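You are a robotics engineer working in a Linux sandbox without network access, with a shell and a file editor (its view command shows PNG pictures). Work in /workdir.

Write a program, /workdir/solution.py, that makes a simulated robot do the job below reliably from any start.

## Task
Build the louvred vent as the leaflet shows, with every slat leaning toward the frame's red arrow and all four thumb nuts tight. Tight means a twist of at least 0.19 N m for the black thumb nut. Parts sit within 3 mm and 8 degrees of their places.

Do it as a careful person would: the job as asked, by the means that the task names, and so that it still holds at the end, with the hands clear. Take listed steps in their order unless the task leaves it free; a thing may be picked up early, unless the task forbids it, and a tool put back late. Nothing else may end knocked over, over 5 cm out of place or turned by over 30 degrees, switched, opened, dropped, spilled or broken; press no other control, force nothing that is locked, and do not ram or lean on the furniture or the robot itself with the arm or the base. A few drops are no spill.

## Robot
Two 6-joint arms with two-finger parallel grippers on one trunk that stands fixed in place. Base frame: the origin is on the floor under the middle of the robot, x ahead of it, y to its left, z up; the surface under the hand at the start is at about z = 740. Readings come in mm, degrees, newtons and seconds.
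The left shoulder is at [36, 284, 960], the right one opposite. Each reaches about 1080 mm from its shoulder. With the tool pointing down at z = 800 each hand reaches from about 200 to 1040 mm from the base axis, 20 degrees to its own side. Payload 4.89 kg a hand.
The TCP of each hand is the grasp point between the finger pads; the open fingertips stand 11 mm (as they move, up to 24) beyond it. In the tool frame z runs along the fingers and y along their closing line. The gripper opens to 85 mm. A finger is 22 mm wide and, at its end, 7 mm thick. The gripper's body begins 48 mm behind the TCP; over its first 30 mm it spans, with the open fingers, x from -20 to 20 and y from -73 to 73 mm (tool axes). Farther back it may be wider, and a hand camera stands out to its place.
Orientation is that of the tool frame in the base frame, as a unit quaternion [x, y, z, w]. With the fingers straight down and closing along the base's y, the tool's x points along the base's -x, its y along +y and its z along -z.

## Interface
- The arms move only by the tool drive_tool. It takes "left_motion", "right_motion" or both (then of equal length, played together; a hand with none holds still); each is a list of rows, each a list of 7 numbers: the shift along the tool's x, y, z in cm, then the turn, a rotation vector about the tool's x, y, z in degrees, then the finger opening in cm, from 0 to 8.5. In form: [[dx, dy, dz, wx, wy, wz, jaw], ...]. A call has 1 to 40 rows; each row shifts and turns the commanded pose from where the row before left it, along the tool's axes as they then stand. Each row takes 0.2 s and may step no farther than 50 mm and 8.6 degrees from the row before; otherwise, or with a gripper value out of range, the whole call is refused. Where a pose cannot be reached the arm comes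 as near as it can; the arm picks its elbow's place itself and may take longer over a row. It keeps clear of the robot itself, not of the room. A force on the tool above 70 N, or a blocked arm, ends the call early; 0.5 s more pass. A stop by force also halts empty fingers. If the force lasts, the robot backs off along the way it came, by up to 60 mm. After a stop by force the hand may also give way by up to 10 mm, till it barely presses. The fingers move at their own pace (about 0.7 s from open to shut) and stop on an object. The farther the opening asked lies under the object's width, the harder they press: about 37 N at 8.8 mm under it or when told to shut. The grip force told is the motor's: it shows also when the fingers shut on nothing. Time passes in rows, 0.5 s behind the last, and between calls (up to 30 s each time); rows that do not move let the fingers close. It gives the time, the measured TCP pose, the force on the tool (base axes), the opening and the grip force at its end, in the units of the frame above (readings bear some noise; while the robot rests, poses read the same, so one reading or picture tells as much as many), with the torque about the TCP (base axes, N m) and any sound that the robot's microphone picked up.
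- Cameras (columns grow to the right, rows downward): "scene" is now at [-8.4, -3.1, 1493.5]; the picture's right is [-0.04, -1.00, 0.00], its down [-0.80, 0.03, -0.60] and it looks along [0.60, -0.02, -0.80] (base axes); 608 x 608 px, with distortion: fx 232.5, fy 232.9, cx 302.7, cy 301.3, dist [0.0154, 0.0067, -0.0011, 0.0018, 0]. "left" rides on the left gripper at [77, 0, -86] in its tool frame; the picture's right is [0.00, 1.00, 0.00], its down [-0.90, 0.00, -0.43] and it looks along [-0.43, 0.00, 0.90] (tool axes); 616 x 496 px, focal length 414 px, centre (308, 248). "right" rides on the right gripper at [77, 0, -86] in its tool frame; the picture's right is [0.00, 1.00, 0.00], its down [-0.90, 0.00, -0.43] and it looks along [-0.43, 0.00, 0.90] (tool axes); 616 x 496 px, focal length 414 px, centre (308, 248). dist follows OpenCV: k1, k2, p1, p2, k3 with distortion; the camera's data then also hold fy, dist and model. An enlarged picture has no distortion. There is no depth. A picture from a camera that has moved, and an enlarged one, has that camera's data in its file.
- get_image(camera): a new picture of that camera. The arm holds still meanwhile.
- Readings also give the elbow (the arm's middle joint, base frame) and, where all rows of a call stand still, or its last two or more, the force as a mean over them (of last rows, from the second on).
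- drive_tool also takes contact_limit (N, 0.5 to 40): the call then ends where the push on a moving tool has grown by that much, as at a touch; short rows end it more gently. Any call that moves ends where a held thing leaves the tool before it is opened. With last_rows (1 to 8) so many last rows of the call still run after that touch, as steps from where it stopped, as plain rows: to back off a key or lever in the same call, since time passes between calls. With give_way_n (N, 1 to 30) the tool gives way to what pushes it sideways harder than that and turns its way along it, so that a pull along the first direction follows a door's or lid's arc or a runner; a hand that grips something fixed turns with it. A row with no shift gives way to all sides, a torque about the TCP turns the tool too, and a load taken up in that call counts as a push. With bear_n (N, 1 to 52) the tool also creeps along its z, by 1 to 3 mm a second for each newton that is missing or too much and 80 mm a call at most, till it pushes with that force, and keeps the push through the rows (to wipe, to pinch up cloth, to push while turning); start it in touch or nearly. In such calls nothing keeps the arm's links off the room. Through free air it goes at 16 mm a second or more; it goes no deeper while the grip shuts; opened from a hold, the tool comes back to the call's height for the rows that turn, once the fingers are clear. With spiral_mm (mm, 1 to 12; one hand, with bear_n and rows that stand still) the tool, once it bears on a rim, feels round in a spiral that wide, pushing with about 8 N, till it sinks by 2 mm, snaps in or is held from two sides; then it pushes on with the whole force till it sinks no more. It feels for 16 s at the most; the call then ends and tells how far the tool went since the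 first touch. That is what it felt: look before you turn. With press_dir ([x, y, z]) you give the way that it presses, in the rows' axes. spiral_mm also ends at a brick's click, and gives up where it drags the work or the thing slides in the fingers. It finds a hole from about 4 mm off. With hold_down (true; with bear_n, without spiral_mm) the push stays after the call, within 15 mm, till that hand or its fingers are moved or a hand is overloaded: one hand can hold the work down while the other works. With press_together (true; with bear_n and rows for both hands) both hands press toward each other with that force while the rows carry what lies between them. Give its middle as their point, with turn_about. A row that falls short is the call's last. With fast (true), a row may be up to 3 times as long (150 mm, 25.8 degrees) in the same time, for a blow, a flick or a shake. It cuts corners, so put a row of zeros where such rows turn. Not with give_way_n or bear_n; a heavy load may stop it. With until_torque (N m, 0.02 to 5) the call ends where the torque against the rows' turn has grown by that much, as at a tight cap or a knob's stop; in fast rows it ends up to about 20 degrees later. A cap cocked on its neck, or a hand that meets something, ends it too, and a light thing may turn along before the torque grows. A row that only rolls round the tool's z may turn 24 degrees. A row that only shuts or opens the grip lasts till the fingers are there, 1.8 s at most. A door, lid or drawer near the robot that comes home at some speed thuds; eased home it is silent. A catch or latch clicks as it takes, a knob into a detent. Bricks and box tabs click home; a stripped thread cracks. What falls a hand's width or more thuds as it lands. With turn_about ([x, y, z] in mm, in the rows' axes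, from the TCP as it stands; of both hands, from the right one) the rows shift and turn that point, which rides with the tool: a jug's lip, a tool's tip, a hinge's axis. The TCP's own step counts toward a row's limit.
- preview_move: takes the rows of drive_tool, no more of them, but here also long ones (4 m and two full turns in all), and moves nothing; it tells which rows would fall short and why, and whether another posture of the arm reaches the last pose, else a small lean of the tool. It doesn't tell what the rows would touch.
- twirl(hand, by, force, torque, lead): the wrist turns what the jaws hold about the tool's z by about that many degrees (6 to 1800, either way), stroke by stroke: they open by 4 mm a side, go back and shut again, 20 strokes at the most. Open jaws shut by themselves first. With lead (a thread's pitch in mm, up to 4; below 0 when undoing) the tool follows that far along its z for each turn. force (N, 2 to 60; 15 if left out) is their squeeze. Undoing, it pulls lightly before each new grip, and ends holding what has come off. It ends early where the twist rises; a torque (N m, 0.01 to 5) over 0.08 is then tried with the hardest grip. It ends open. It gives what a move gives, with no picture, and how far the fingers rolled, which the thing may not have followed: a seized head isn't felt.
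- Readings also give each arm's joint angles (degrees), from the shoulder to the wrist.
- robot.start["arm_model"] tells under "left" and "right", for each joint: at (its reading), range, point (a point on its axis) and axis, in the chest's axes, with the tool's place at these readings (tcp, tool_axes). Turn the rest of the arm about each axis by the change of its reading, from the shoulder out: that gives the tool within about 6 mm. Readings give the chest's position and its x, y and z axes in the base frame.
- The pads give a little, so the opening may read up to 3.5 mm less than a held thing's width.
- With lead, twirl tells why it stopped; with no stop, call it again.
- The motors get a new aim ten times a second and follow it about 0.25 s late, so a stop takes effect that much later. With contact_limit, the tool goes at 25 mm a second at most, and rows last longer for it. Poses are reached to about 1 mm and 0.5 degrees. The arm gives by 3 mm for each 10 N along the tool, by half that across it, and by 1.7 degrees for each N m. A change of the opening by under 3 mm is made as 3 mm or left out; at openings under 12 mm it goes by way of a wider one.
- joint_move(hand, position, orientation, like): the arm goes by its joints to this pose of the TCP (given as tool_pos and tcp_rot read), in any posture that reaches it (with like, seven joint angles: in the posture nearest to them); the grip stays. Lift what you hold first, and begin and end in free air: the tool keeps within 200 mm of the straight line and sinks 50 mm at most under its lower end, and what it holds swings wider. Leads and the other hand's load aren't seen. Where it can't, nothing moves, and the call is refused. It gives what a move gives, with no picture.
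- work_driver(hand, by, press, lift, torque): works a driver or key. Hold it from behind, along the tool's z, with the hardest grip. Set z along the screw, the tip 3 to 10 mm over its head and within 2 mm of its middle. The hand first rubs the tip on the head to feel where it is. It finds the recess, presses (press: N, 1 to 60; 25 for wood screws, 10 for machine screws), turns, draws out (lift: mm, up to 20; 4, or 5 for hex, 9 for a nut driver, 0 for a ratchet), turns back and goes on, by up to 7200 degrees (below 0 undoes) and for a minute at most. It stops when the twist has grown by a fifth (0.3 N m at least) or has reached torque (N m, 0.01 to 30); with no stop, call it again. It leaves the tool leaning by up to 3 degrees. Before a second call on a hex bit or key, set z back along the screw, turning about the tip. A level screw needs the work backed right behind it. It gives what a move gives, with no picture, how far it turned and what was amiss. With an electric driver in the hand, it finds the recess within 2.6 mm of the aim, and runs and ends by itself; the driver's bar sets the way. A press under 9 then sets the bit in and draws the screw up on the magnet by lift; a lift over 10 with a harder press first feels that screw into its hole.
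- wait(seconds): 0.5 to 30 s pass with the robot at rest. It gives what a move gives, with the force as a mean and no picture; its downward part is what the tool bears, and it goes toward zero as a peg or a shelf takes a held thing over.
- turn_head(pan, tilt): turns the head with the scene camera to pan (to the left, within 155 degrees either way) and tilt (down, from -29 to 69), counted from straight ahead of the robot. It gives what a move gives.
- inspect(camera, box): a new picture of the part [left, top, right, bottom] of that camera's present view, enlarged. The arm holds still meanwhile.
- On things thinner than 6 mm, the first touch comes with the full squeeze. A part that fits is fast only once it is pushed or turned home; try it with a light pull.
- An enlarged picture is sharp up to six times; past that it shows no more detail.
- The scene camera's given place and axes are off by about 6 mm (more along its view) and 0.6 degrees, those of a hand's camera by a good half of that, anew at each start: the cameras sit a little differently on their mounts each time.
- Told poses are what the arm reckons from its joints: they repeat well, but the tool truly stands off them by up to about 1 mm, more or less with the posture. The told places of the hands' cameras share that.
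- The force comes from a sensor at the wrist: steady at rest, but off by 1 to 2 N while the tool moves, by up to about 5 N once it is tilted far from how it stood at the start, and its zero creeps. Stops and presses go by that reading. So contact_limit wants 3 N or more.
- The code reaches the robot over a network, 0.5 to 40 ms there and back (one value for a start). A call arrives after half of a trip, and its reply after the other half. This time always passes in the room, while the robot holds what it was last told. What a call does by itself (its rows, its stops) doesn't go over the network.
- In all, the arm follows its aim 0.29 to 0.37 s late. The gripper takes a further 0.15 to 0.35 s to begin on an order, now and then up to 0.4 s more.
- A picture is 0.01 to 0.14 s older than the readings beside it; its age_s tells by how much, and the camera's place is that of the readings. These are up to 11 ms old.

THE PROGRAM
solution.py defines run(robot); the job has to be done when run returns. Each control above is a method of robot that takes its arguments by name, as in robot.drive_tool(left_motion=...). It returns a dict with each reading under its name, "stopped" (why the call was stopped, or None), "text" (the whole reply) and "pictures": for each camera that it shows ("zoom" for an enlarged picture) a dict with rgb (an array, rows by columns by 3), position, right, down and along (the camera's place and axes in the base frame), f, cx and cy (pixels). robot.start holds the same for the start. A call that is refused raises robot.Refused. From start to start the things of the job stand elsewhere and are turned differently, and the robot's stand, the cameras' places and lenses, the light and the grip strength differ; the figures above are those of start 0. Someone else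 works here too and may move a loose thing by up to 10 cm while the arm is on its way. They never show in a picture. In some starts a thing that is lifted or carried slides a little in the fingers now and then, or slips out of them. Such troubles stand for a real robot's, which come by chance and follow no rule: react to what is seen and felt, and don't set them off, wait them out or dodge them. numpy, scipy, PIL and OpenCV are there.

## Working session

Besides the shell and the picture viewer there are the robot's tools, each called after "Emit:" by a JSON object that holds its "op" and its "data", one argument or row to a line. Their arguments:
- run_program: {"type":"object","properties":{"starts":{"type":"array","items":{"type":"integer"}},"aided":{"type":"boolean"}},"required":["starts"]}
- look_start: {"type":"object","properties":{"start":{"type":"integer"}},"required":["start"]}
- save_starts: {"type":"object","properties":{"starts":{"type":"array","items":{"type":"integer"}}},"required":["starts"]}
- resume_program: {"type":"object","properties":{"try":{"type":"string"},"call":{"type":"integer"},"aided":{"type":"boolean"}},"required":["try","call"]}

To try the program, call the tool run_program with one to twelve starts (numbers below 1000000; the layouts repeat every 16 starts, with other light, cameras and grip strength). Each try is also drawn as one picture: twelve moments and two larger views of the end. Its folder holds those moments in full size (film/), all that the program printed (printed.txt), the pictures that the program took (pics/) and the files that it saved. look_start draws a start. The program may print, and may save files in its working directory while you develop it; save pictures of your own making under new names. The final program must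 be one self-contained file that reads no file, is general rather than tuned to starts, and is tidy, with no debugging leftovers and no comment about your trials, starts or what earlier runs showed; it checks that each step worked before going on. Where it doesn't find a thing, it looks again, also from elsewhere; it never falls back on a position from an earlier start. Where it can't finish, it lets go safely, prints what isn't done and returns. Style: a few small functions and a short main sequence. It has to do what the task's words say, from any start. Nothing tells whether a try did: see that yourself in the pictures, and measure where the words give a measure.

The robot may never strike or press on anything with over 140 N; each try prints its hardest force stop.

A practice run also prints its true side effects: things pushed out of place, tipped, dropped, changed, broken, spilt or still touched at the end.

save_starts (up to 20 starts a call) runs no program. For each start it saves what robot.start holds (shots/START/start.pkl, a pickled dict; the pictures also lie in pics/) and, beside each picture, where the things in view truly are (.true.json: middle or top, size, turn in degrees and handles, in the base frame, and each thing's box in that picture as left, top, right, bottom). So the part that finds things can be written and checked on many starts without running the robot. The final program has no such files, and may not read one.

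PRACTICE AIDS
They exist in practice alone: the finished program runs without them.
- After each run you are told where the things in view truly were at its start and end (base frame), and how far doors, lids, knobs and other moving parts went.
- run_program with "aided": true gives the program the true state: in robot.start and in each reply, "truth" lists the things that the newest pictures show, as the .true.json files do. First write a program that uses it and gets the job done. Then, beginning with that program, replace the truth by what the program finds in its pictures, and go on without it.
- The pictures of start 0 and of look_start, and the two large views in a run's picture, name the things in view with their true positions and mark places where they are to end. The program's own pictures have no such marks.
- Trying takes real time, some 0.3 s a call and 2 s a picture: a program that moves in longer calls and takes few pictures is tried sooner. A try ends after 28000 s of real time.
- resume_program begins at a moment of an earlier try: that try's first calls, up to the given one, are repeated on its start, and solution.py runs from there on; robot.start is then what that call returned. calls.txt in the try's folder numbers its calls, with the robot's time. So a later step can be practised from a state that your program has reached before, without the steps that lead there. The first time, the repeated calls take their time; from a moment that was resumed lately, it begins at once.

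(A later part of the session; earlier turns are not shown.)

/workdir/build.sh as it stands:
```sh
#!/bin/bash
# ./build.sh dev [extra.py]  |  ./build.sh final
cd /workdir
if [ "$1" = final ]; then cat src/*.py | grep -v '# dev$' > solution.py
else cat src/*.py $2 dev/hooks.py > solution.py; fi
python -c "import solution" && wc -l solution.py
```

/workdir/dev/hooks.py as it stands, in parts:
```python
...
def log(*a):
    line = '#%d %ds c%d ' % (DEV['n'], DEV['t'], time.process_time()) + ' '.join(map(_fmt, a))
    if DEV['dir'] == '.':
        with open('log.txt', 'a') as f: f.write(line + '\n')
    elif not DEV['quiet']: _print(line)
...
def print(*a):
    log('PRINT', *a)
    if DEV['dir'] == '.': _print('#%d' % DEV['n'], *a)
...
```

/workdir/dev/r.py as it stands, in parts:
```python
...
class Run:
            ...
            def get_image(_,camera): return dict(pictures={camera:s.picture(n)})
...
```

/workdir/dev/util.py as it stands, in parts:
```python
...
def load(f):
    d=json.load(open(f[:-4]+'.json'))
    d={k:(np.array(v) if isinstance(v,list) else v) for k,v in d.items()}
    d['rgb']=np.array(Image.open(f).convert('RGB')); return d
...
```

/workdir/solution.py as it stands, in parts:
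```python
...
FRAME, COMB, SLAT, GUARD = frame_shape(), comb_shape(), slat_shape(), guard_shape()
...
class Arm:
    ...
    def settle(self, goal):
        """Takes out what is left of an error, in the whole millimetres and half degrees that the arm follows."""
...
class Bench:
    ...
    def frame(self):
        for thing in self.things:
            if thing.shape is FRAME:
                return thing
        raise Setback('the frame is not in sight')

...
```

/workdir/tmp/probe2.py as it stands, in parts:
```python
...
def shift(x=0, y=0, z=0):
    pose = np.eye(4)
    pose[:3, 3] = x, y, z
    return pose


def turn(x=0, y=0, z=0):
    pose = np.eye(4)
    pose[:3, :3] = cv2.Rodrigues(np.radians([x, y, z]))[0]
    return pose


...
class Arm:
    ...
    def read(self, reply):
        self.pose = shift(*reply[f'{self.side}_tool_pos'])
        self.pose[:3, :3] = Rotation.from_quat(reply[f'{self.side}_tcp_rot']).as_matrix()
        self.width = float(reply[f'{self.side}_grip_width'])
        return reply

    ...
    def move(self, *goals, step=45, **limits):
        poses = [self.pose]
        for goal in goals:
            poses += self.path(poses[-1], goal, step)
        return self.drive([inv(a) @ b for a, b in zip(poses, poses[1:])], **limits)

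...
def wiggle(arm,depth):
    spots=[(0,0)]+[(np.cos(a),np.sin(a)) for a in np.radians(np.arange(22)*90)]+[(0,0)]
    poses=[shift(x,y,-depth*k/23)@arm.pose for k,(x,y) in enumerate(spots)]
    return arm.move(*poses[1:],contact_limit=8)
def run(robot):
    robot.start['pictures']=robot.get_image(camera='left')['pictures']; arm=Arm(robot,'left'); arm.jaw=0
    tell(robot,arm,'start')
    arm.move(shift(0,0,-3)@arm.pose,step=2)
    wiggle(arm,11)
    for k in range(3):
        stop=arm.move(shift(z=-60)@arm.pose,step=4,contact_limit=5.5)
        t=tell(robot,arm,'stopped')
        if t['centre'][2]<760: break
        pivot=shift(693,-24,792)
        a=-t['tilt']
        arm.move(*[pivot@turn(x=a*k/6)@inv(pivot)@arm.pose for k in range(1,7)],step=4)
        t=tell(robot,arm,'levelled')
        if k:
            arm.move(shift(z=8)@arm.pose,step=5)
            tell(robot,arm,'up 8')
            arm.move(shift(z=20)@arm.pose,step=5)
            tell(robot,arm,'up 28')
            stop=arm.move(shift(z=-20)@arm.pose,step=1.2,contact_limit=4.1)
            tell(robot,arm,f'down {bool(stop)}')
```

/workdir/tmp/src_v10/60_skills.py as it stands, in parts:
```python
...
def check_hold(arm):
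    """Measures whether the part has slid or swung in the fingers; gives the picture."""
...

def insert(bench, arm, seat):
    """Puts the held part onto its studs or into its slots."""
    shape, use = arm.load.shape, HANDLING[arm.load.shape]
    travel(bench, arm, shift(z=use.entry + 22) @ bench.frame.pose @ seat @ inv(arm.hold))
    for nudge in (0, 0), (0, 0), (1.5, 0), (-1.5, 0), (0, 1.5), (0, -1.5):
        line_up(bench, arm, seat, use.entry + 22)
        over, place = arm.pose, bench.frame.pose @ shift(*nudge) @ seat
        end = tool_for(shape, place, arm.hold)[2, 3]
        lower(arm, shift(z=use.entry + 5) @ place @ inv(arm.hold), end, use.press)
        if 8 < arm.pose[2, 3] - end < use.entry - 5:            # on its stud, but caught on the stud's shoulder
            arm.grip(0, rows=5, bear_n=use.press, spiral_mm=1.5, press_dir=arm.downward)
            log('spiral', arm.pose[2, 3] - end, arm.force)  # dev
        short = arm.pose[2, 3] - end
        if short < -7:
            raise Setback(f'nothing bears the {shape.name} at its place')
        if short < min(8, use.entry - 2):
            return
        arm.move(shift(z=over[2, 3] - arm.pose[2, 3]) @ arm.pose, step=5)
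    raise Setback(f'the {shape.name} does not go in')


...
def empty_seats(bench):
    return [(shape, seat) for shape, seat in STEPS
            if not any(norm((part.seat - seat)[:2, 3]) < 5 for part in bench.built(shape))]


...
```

Emit:
{"op": "resume_program", "data": {
  "try": "043_start2039",
  "call": 83,
  "aided": true
}}

```text
start 2039: the program ran to its end; ended at 149 s after 6 calls; force stops 0; side effects: vent comb is still touched; picture: runs/050_start2039/film.png
truly, at the start (base frame, mm): vent frame middle [637.0, -129.0, 771.0], turned -88.0 degrees; slotted comb middle [485.0, 153.0, 750.0], turned -108.0 degrees; slotted comb middle [561.0, 195.0, 750.0], turned -92.0 degrees; louvre slat middle [659.0, 383.0, 744.0], turned 70.0 degrees; louvre slat middle [733.0, 83.0, 769.0], turned -90.0 degrees; louvre slat middle [675.0, 217.0, 769.0], turned 90.0 degrees; louvre slat middle [675.0, 173.0, 769.0], turned -90.0 degrees; louvre slat middle [675.0, 143.0, 769.0], turned -90.0 degrees; louvre slat middle [747.0, -140.0, 744.0], turned -175.0 degrees; louvre slat middle [455.0, -84.0, 744.0], turned -14.0 degrees; louvre slat middle [675.0, 53.0, 769.0], turned -90.0 degrees; spacer sleeve middle [487.0, -219.0, 763.0], turned 66.0 degrees; spacer sleeve middle [521.0, -115.0, 763.0], turned 63.0 degrees; spacer sleeve middle [424.0, -325.0, 763.0], turned 86.0 degrees; spacer sleeve middle [510.0, -76.0, 763.0], turned -137.0 degrees; finger guard middle [747.0, -534.0, 751.0], turned -14.0 degrees
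truly, at the end (base frame, mm): vent frame middle [637.0, -129.0, 771.0], turned -88.0 degrees; slotted comb middle [695.0, -127.0, 752.0], turned 91.0 degrees; slotted comb middle [579.0, -131.0, 752.0], turned 91.0 degrees; louvre slat middle [733.0, 83.0, 769.0], turned -90.0 degrees; louvre slat middle [747.0, -140.0, 744.0], turned -175.0 degrees; louvre slat middle [455.0, -84.0, 744.0], turned -14.0 degrees; louvre slat middle [675.0, 53.0, 769.0], turned -90.0 degrees; spacer sleeve middle [487.0, -219.0, 763.0], turned 66.0 degrees; spacer sleeve middle [521.0, -115.0, 763.0], turned 63.0 degrees; spacer sleeve middle [424.0, -325.0, 763.0], turned 86.0 degrees; spacer sleeve middle [510.0, -76.0, 763.0], turned -137.0 degrees; finger guard middle [747.0, -534.0, 751.0], turned -14.0 degrees; black thumb nut middle [509.0, -409.0, 754.0], turned 158.0 degrees; black thumb nut middle [562.0, -478.0, 751.0], turned 31.0 degrees; black thumb nut middle [445.0, -275.0, 748.0], turned 17.0 degrees; black thumb nut middle [405.0, -475.0, 748.0], turned -159.0 degrees
start [694.8 -84.9 828.5] [696.0, -127.0, 807.0] 3 [790.0, 823.0] frame [637.0, -129.0, 771.0] -88.0 0
stopped [694.6 -84.5 771.6] [695.0, -127.0, 752.0] 0 [742.0, 762.0] frame [637.0, -129.0, 771.0] -88.0 0
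```

```bash
cd /workdir && cp tmp/solution_v10.py solution.py
```

```text
(no output)
```

```bash
cd /workdir && python - <<'EOF'
s=open('tmp/probe2.py').read()
s=s.replace("    arm.move(shift(0,0,-3)@arm.pose,step=2)\n    wiggle(arm,11)\n","    p=shift(*arm.pose[:3,3]-(0,0,20)); arm.move(p@turn(x=2)@inv(p)@arm.pose)\n")
open('tmp/probe2.py','w').write(s)
EOF
cp tmp/probe2.py solution.py
```

```text
(no output)
```

Emit:
{"op": "resume_program", "data": {
  "try": "043_start2039",
  "call": 83,
  "aided": true
}}

```text
start 2039: the program ran to its end; ended at 165 s after 27 calls; force stops 0; side effects: vent comb is still touched; picture: runs/051_start2039/film.png
truly, at the start (base frame, mm): vent frame middle [637.0, -129.0, 771.0], turned -88.0 degrees; slotted comb middle [485.0, 153.0, 750.0], turned -108.0 degrees; slotted comb middle [561.0, 195.0, 750.0], turned -92.0 degrees; louvre slat middle [659.0, 383.0, 744.0], turned 70.0 degrees; louvre slat middle [733.0, 83.0, 769.0], turned -90.0 degrees; louvre slat middle [675.0, 217.0, 769.0], turned 90.0 degrees; louvre slat middle [675.0, 173.0, 769.0], turned -90.0 degrees; louvre slat middle [675.0, 143.0, 769.0], turned -90.0 degrees; louvre slat middle [747.0, -140.0, 744.0], turned -175.0 degrees; louvre slat middle [455.0, -84.0, 744.0], turned -14.0 degrees; louvre slat middle [675.0, 53.0, 769.0], turned -90.0 degrees; spacer sleeve middle [487.0, -219.0, 763.0], turned 66.0 degrees; spacer sleeve middle [521.0, -115.0, 763.0], turned 63.0 degrees; spacer sleeve middle [424.0, -325.0, 763.0], turned 86.0 degrees; spacer sleeve middle [510.0, -76.0, 763.0], turned -137.0 degrees; finger guard middle [747.0, -534.0, 751.0], turned -14.0 degrees
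truly, at the end (base frame, mm): vent frame middle [637.0, -128.0, 771.0], turned -88.0 degrees; slotted comb middle [696.0, -126.0, 805.0], turned 91.0 degrees; slotted comb middle [580.0, -130.0, 752.0], turned 91.0 degrees; louvre slat middle [733.0, 83.0, 769.0], turned -90.0 degrees; louvre slat middle [675.0, 217.0, 769.0], turned 90.0 degrees; louvre slat middle [675.0, 173.0, 769.0], turned -90.0 degrees; louvre slat middle [675.0, 143.0, 769.0], turned -90.0 degrees; louvre slat middle [747.0, -140.0, 744.0], turned -175.0 degrees; louvre slat middle [455.0, -84.0, 744.0], turned -14.0 degrees; louvre slat middle [675.0, 53.0, 769.0], turned -90.0 degrees; spacer sleeve middle [487.0, -219.0, 763.0], turned 66.0 degrees; spacer sleeve middle [521.0, -115.0, 763.0], turned 63.0 degrees; spacer sleeve middle [424.0, -325.0, 763.0], turned 86.0 degrees; spacer sleeve middle [510.0, -76.0, 763.0], turned -137.0 degrees; finger guard middle [747.0, -534.0, 751.0], turned -14.0 degrees; black thumb nut middle [509.0, -409.0, 754.0], turned 158.0 degrees
start [694.8 -84.9 828.5] [696.0, -127.0, 807.0] 3 [790.0, 823.0] frame [637.0, -129.0, 771.0] -88.0 0
stopped [694.9 -86.8 812.8] [696.0, -128.0, 789.0] 6 [766.0, 811.0] frame [637.0, -129.0, 771.0] -88.0 0
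levelled [694.8 -83.9 820.3] [696.0, -127.0, 800.0] 1 [789.0, 812.0] frame [637.0, -129.0, 771.0] -88.0 0
stopped [694.6 -84.3 812.7] [696.0, -128.0, 788.0] 7 [764.0, 811.0] frame [637.0, -129.0, 771.0] -88.0 0
levelled [695.1 -81.  821.3] [696.0, -127.0, 801.0] 1 [787.0, 814.0] frame [637.0, -128.0, 771.0] -88.0 0
up 8 [694.9 -80.7 828.8] [696.0, -127.0, 808.0] 1 [795.0, 821.0] frame [637.0, -128.0, 771.0] -88.0 0
up 28 [695.8 -80.9 849.2] [697.0, -127.0, 828.0] 1 [816.0, 841.0] frame [637.0, -128.0, 771.0] -88.0 0
down False [694.9 -80.7 828. ] [696.0, -127.0, 807.0] 1 [794.0, 820.0] frame [637.0, -128.0, 771.0] -88.0 0
stopped [694.7 -81.2 812.8] [696.0, -127.0, 788.0] 7 [764.0, 811.0] frame [637.0, -128.0, 771.0] -88.0 0
levelled [695.  -78.1 819.6] [696.0, -127.0, 798.0] 3 [782.0, 813.0] frame [637.0, -128.0, 771.0] -88.0 0
up 8 [694.9 -77.8 827.4] [696.0, -127.0, 805.0] 3 [790.0, 821.0] frame [637.0, -128.0, 771.0] -88.0 0
up 28 [695.7 -78.  847.1] [696.0, -127.0, 825.0] 3 [809.0, 841.0] frame [637.0, -128.0, 771.0] -88.0 0
down False [694.9 -77.  827.5] [696.0, -126.0, 805.0] 3 [790.0, 821.0] frame [637.0, -128.0, 771.0] -88.0 0
```

```bash
cd /workdir && cp tmp/solution_v10.py solution.py
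```

```text
(no output)
```

```bash
cd /workdir && diff -r src tmp/src_v10 && python - <<'EOF'
p='src/60_skills.py'; s=open(p).read()
s=s.replace('''def insert(bench, arm, seat):''','''def unwedge(arm):
    """Turns the held comb level about its higher end: a tipped one jams on the studs and would lift the frame."""
    check_hold(arm)
    slope = arm.load.pose[2, 1]
    end = arm.load.pose @ shift(0, 104 * np.sign(slope), -10)
    log('unwedge', np.degrees(slope))  # dev
    arm.move(end @ turn(x=-np.degrees(slope)) @ inv(end) @ arm.pose, step=1.5)


def insert(bench, arm, seat):''')
s=s.replace('''            return
        arm.move(shift(z=over[2, 3] - arm.pose[2, 3]) @ arm.pose, step=5)
''','''            return
        if shape is COMB and short < use.entry - 5:
            unwedge(arm)
        arm.move(shift(z=over[2, 3] - arm.pose[2, 3]) @ arm.pose, step=5)
''')
open(p,'w').write(s)
EOF
diff -r src tmp/src_v10; cat > tmp/wedge_test.py <<'EOF'

def tell(arm,tag):
    r=arm.robot.get_image(camera=arm.side); ts=r['truth']
    t=min((t for t in ts if 'comb' in t['name']),key=lambda t:norm(t['centre']-arm.pose[:3,3])); f=[t for t in ts if 'frame' in t['name']][0]
    print('T',tag,t['centre'],t['tilt'],t['foot_top_z'],'frame',f['centre'],f['tilt'])
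_lower,_unwedge,_line_up=lower,unwedge,line_up
done=[]
def lower(arm,start,end,press):
    if arm.load.shape is not COMB or any(d is arm.load for d in done) or start[2,3]-end<60:
        return _lower(arm,start,end,press)
    done.append(arm.load)
    arm.move(start,step=4,contact_limit=6); arm.settle(start)
    arm.move(shift(z=-19)@arm.pose,step=1.2,contact_limit=4)
    pose=arm.pose@arm.hold
    near=np.sign(inv(arm.hold)[1,3])*(1 if len(done)==1 else -1)
    e=pose@shift(0,104*near,-10)
    p=shift(*(e@turn(x=8*near)@inv(e)@arm.pose)[:3,3]-arm.pose[:3,3])
    arm.move(e@turn(x=8*near)@inv(e)@arm.pose,step=2,contact_limit=8)
    tell(arm,f'wedged {len(done)} {arm.pose[2,3]-end:.0f}')
    arm._grip=arm.grip
    def once(*a,**k): del arm.grip
    arm.grip=once
    return True
def unwedge(arm):
    _unwedge(arm); tell(arm,'unwedged by %.1f'%np.degrees(arm.load.pose[2,1]))
def line_up(bench,arm,seat,height):
    tell(arm,'over'); _line_up(bench,arm,seat,height)
STEPS=STEPS[:2]
def undone(bench): return [1 for _ in empty_seats(bench)]
EOF
./build.sh final && cp solution.py tmp/solution_v11.py && cat tmp/wedge_test.py >> solution.py
```

```text
diff -r src/60_skills.py tmp/src_v10/60_skills.py
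110,118d109
< def unwedge(arm):
<     """Turns the held comb level about its higher end: a tipped one jams on the studs and would lift the frame."""
<     check_hold(arm)
<     slope = arm.load.pose[2, 1]
<     end = arm.load.pose @ shift(0, 104 * np.sign(slope), -10)
<     log('unwedge', np.degrees(slope))  # dev
<     arm.move(end @ turn(x=-np.degrees(slope)) @ inv(end) @ arm.pose, step=1.5)
< 
< 
136,137d126
<         if shape is COMB and short < use.entry - 5:
<             unwedge(arm)
1645 solution.py
```

Emit:
{"op": "run_program", "data": {
  "starts": [2039,2040,2044],
  "aided": true
}}

```text
start 2039: the program ran to its end; ended at 192 s after 116 calls; force stops 0; side effects: none; picture: runs/052_start2039/film.png
truly, at the start (base frame, mm): vent frame middle [637.0, -129.0, 771.0], turned -88.0 degrees; slotted comb middle [485.0, 153.0, 750.0], turned -108.0 degrees; slotted comb middle [561.0, 195.0, 750.0], turned -92.0 degrees; louvre slat middle [659.0, 383.0, 744.0], turned 70.0 degrees; louvre slat middle [733.0, 83.0, 769.0], turned -90.0 degrees; louvre slat middle [675.0, 217.0, 769.0], turned 90.0 degrees; louvre slat middle [675.0, 173.0, 769.0], turned -90.0 degrees; louvre slat middle [675.0, 143.0, 769.0], turned -90.0 degrees; louvre slat middle [747.0, -140.0, 744.0], turned -175.0 degrees; louvre slat middle [455.0, -84.0, 744.0], turned -14.0 degrees; louvre slat middle [675.0, 53.0, 769.0], turned -90.0 degrees; spacer sleeve middle [487.0, -219.0, 763.0], turned 66.0 degrees; spacer sleeve middle [521.0, -115.0, 763.0], turned 63.0 degrees; spacer sleeve middle [424.0, -325.0, 763.0], turned 86.0 degrees; spacer sleeve middle [510.0, -76.0, 763.0], turned -137.0 degrees; finger guard middle [747.0, -534.0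, 751.0], turned -14.0 degrees
truly, at the end (base frame, mm): vent frame middle [637.0, -128.0, 771.0], turned -88.0 degrees; slotted comb middle [695.0, -127.0, 752.0], turned 91.0 degrees; slotted comb middle [579.0, -130.0, 752.0], turned 91.0 degrees; louvre slat middle [659.0, 383.0, 744.0], turned 70.0 degrees; louvre slat middle [733.0, 83.0, 769.0], turned -90.0 degrees; louvre slat middle [675.0, 217.0, 769.0], turned 90.0 degrees; louvre slat middle [675.0, 173.0, 769.0], turned -90.0 degrees; louvre slat middle [675.0, 143.0, 769.0], turned -90.0 degrees; louvre slat middle [747.0, -140.0, 744.0], turned -175.0 degrees; louvre slat middle [455.0, -84.0, 744.0], turned -14.0 degrees; louvre slat middle [675.0, 53.0, 769.0], turned -90.0 degrees; spacer sleeve middle [487.0, -219.0, 763.0], turned 66.0 degrees; spacer sleeve middle [521.0, -115.0, 763.0], turned 63.0 degrees; spacer sleeve middle [424.0, -325.0, 763.0], turned 86.0 degrees; spacer sleeve middle [510.0, -76.0, 763.0], turned -137.0 degrees; finger guard middle [747.0, -534.0, 751.0], turned -14.0 degrees
T over [580.0, -129.0, 837.0] 1 [827.0, 848.0] frame [637.0, -129.0, 771.0] 0
T wedged 1 39 [579.0, -132.0, 787.0] 7 [764.0, 810.0] frame [637.0, -129.0, 771.0] 0
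T unwedged by 7.4 [578.0, -131.0, 799.0] 0 [788.0, 809.0] frame [637.0, -129.0, 771.0] 0
T over [578.0, -130.0, 837.0] 0 [826.0, 848.0] frame [637.0, -129.0, 771.0] 0
T over [694.0, -127.0, 836.0] 0 [826.0, 847.0] frame [637.0, -129.0, 771.0] 0
T wedged 2 27 [695.0, -128.0, 784.0] 6 [763.0, 806.0] frame [637.0, -128.0, 771.0] 0
T unwedged by 5.5 [695.0, -126.0, 794.0] 1 [783.0, 805.0] frame [637.0, -128.0, 771.0] 0
T over [694.0, -126.0, 837.0] 1 [826.0, 848.0] frame [637.0, -128.0, 771.0] 0
The vent is built and its nuts are tight.

start 2040: the program ran to its end; ended at 322 s after 195 calls; force stops 0; side effects: none; picture: runs/052_start2040/film.png
truly, at the start (base frame, mm): vent frame middle [793.0, -199.0, 771.0], turned -89.0 degrees; slotted comb middle [612.0, 231.0, 750.0], turned -81.0 degrees; slotted comb middle [678.0, 124.0, 750.0], turned -93.0 degrees; louvre slat middle [825.0, 227.0, 769.0], turned 90.0 degrees; louvre slat middle [713.0, 87.0, 744.0], turned 175.0 degrees; louvre slat middle [825.0, 167.0, 769.0], turned 90.0 degrees; louvre slat middle [825.0, 123.0, 769.0], turned -90.0 degrees; louvre slat middle [825.0, 93.0, 769.0], turned -90.0 degrees; louvre slat middle [825.0, 63.0, 769.0], turned -90.0 degrees; louvre slat middle [802.0, 297.0, 744.0], turned 107.0 degrees; louvre slat middle [825.0, 3.0, 769.0], turned -90.0 degrees; spacer sleeve middle [593.0, -200.0, 763.0], turned -146.0 degrees; spacer sleeve middle [660.0, -659.0, 763.0], turned 34.0 degrees; spacer sleeve middle [616.0, -241.0, 763.0], turned 127.0 degrees; spacer sleeve middle [630.0, -155.0, 763.0], turned -28.0 degrees; finger guard middle [836.0, -501.0, 751.0], turned -74.0 degrees
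truly, at the end (base frame, mm): vent frame middle [793.0, -199.0, 771.0], turned -89.0 degrees; slotted comb middle [735.0, -200.0, 752.0], turned -89.0 degrees; slotted comb middle [851.0, -198.0, 752.0], turned -89.0 degrees; louvre slat middle [825.0, 227.0, 769.0], turned 90.0 degrees; louvre slat middle [713.0, 87.0, 744.0], turned 175.0 degrees; louvre slat middle [825.0, 167.0, 769.0], turned 90.0 degrees; louvre slat middle [825.0, 123.0, 769.0], turned -90.0 degrees; louvre slat middle [825.0, 93.0, 769.0], turned -90.0 degrees; louvre slat middle [825.0, 63.0, 769.0], turned -90.0 degrees; louvre slat middle [802.0, 297.0, 744.0], turned 107.0 degrees; louvre slat middle [825.0, 3.0, 769.0], turned -90.0 degrees; spacer sleeve middle [593.0, -200.0, 763.0], turned -146.0 degrees; spacer sleeve middle [660.0, -659.0, 763.0], turned 34.0 degrees; spacer sleeve middle [616.0, -241.0, 763.0], turned 127.0 degrees; spacer sleeve middle [630.0, -155.0, 763.0], turned -28.0 degrees; finger guard middle [836.0, -501.0, 751.0], turned -74.0 degrees
T over [737.0, -199.0, 837.0] 1 [827.0, 848.0] frame [793.0, -199.0, 771.0] 0
T wedged 1 39 [735.0, -201.0, 787.0] 7 [764.0, 811.0] frame [793.0, -199.0, 771.0] 0
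T unwedged by 7.4 [735.0, -200.0, 799.0] 0 [789.0, 809.0] frame [793.0, -199.0, 771.0] 0
T over [735.0, -200.0, 837.0] 0 [827.0, 848.0] frame [793.0, -199.0, 771.0] 0
Looking again: the comb has slipped out
Looking again: the comb has slipped out
Looking again: the comb has slipped out
T over [850.0, -199.0, 837.0] 1 [826.0, 847.0] frame [793.0, -199.0, 771.0] 0
T wedged 2 28 [852.0, -199.0, 786.0] 6 [763.0, 808.0] frame [793.0, -199.0, 771.0] 0
T unwedged by 7.7 [852.0, -198.0, 798.0] 1 [785.0, 811.0] frame [793.0, -199.0, 771.0] 0
T over [851.0, -198.0, 835.0] 1 [822.0, 847.0] frame [793.0, -199.0, 771.0] 0
The vent is built and its nuts are tight.

start 2044: the program ran to its end; ended at 206 s after 112 calls; force stops 0; side effects: none; picture: runs/052_start2044/film.png
truly, at the start (base frame, mm): vent frame middle [672.0, -35.0, 771.0], turned -174.0 degrees; slotted comb middle [611.0, 348.0, 750.0], turned 80.0 degrees; slotted comb middle [674.0, 255.0, 750.0], turned -88.0 degrees; louvre slat middle [935.0, 447.0, 744.0], turned -10.0 degrees; louvre slat middle [825.0, 347.0, 769.0], turned 90.0 degrees; louvre slat middle [740.0, 463.0, 744.0], turned 124.0 degrees; louvre slat middle [825.0, 273.0, 769.0], turned -90.0 degrees; louvre slat middle [825.0, 243.0, 769.0], turned -90.0 degrees; louvre slat middle [710.0, 288.0, 744.0], turned -178.0 degrees; louvre slat middle [825.0, 183.0, 769.0], turned -90.0 degrees; louvre slat middle [801.0, 122.0, 747.0], turned 119.0 degrees; spacer sleeve middle [637.0, -316.0, 769.0], turned -42.0 degrees; spacer sleeve middle [843.0, -31.0, 763.0], turned 161.0 degrees; spacer sleeve middle [577.0, -363.0, 763.0], turned -48.0 degrees; spacer sleeve middle [677.0, -259.0, 769.0], turned 64.0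 degrees; finger guard middle [899.0, -384.0, 751.0], turned -164.0 degrees
truly, at the end (base frame, mm): vent frame middle [672.0, -35.0, 771.0], turned -174.0 degrees; slotted comb middle [666.0, 23.0, 752.0], turned -174.0 degrees; slotted comb middle [677.0, -93.0, 752.0], turned -175.0 degrees; louvre slat middle [935.0, 447.0, 744.0], turned -10.0 degrees; louvre slat middle [825.0, 347.0, 769.0], turned 90.0 degrees; louvre slat middle [740.0, 463.0, 744.0], turned 124.0 degrees; louvre slat middle [825.0, 273.0, 769.0], turned -90.0 degrees; louvre slat middle [825.0, 243.0, 769.0], turned -90.0 degrees; louvre slat middle [710.0, 288.0, 744.0], turned -178.0 degrees; louvre slat middle [825.0, 183.0, 769.0], turned -90.0 degrees; louvre slat middle [801.0, 122.0, 747.0], turned 119.0 degrees; spacer sleeve middle [637.0, -316.0, 769.0], turned -42.0 degrees; spacer sleeve middle [843.0, -31.0, 763.0], turned 161.0 degrees; spacer sleeve middle [577.0, -363.0, 763.0], turned -48.0 degrees; spacer sleeve middle [677.0, -259.0, 769.0], turned 64.0 degrees; finger guard middle [899.0, -384.0, 751.0], turned -164.0 degrees
T over [668.0, 23.0, 830.0] 5 [809.0, 851.0] frame [672.0, -35.0, 771.0] 0
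T wedged 1 40 [665.0, 23.0, 788.0] 7 [765.0, 812.0] frame [672.0, -35.0, 771.0] 0
T unwedged by 7.8 [665.0, 23.0, 801.0] 1 [789.0, 812.0] frame [672.0, -35.0, 771.0] 0
T over [666.0, 22.0, 834.0] 1 [823.0, 846.0] frame [672.0, -35.0, 771.0] 0
T over [678.0, -93.0, 835.0] 1 [825.0, 845.0] frame [672.0, -35.0, 771.0] 0
T wedged 2 26 [677.0, -92.0, 780.0] 0 [769.0, 790.0] frame [672.0, -35.0, 771.0] 0
T unwedged by -0.2 [677.0, -92.0, 780.0] 0 [770.0, 790.0] frame [672.0, -35.0, 771.0] 0
T over [678.0, -92.0, 835.0] 0 [825.0, 845.0] frame [672.0, -35.0, 771.0] 0
The vent is built and its nuts are tight.
```

```bash
cd /workdir && cp tmp/solution_v10.py solution.py
```

```text
(no output)
```

```bash
cd /workdir && ./build.sh final && cmp solution.py tmp/solution_v11.py && cp -r src tmp/src_v11 && diff tmp/solution_v10.py solution.py; grep -n -E "log\(|show\(|truth|open\(|# dev" solution.py; python -c "import ast;ast.parse(open('solution.py').read())"; awk 'length>120' solution.py | wc -l
```

```text
1645 solution.py
1320a1321,1328
> def unwedge(arm):
>     """Turns the held comb level about its higher end: a tipped one jams on the studs and would lift the frame."""
>     check_hold(arm)
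>     slope = arm.load.pose[2, 1]
>     end = arm.load.pose @ shift(0, 104 * np.sign(slope), -10)
>     arm.move(end @ turn(x=-np.degrees(slope)) @ inv(end) @ arm.pose, step=1.5)
> 
> 
1336a1345,1346
>         if shape is COMB and short < use.entry - 5:
>             unwedge(arm)
0
```

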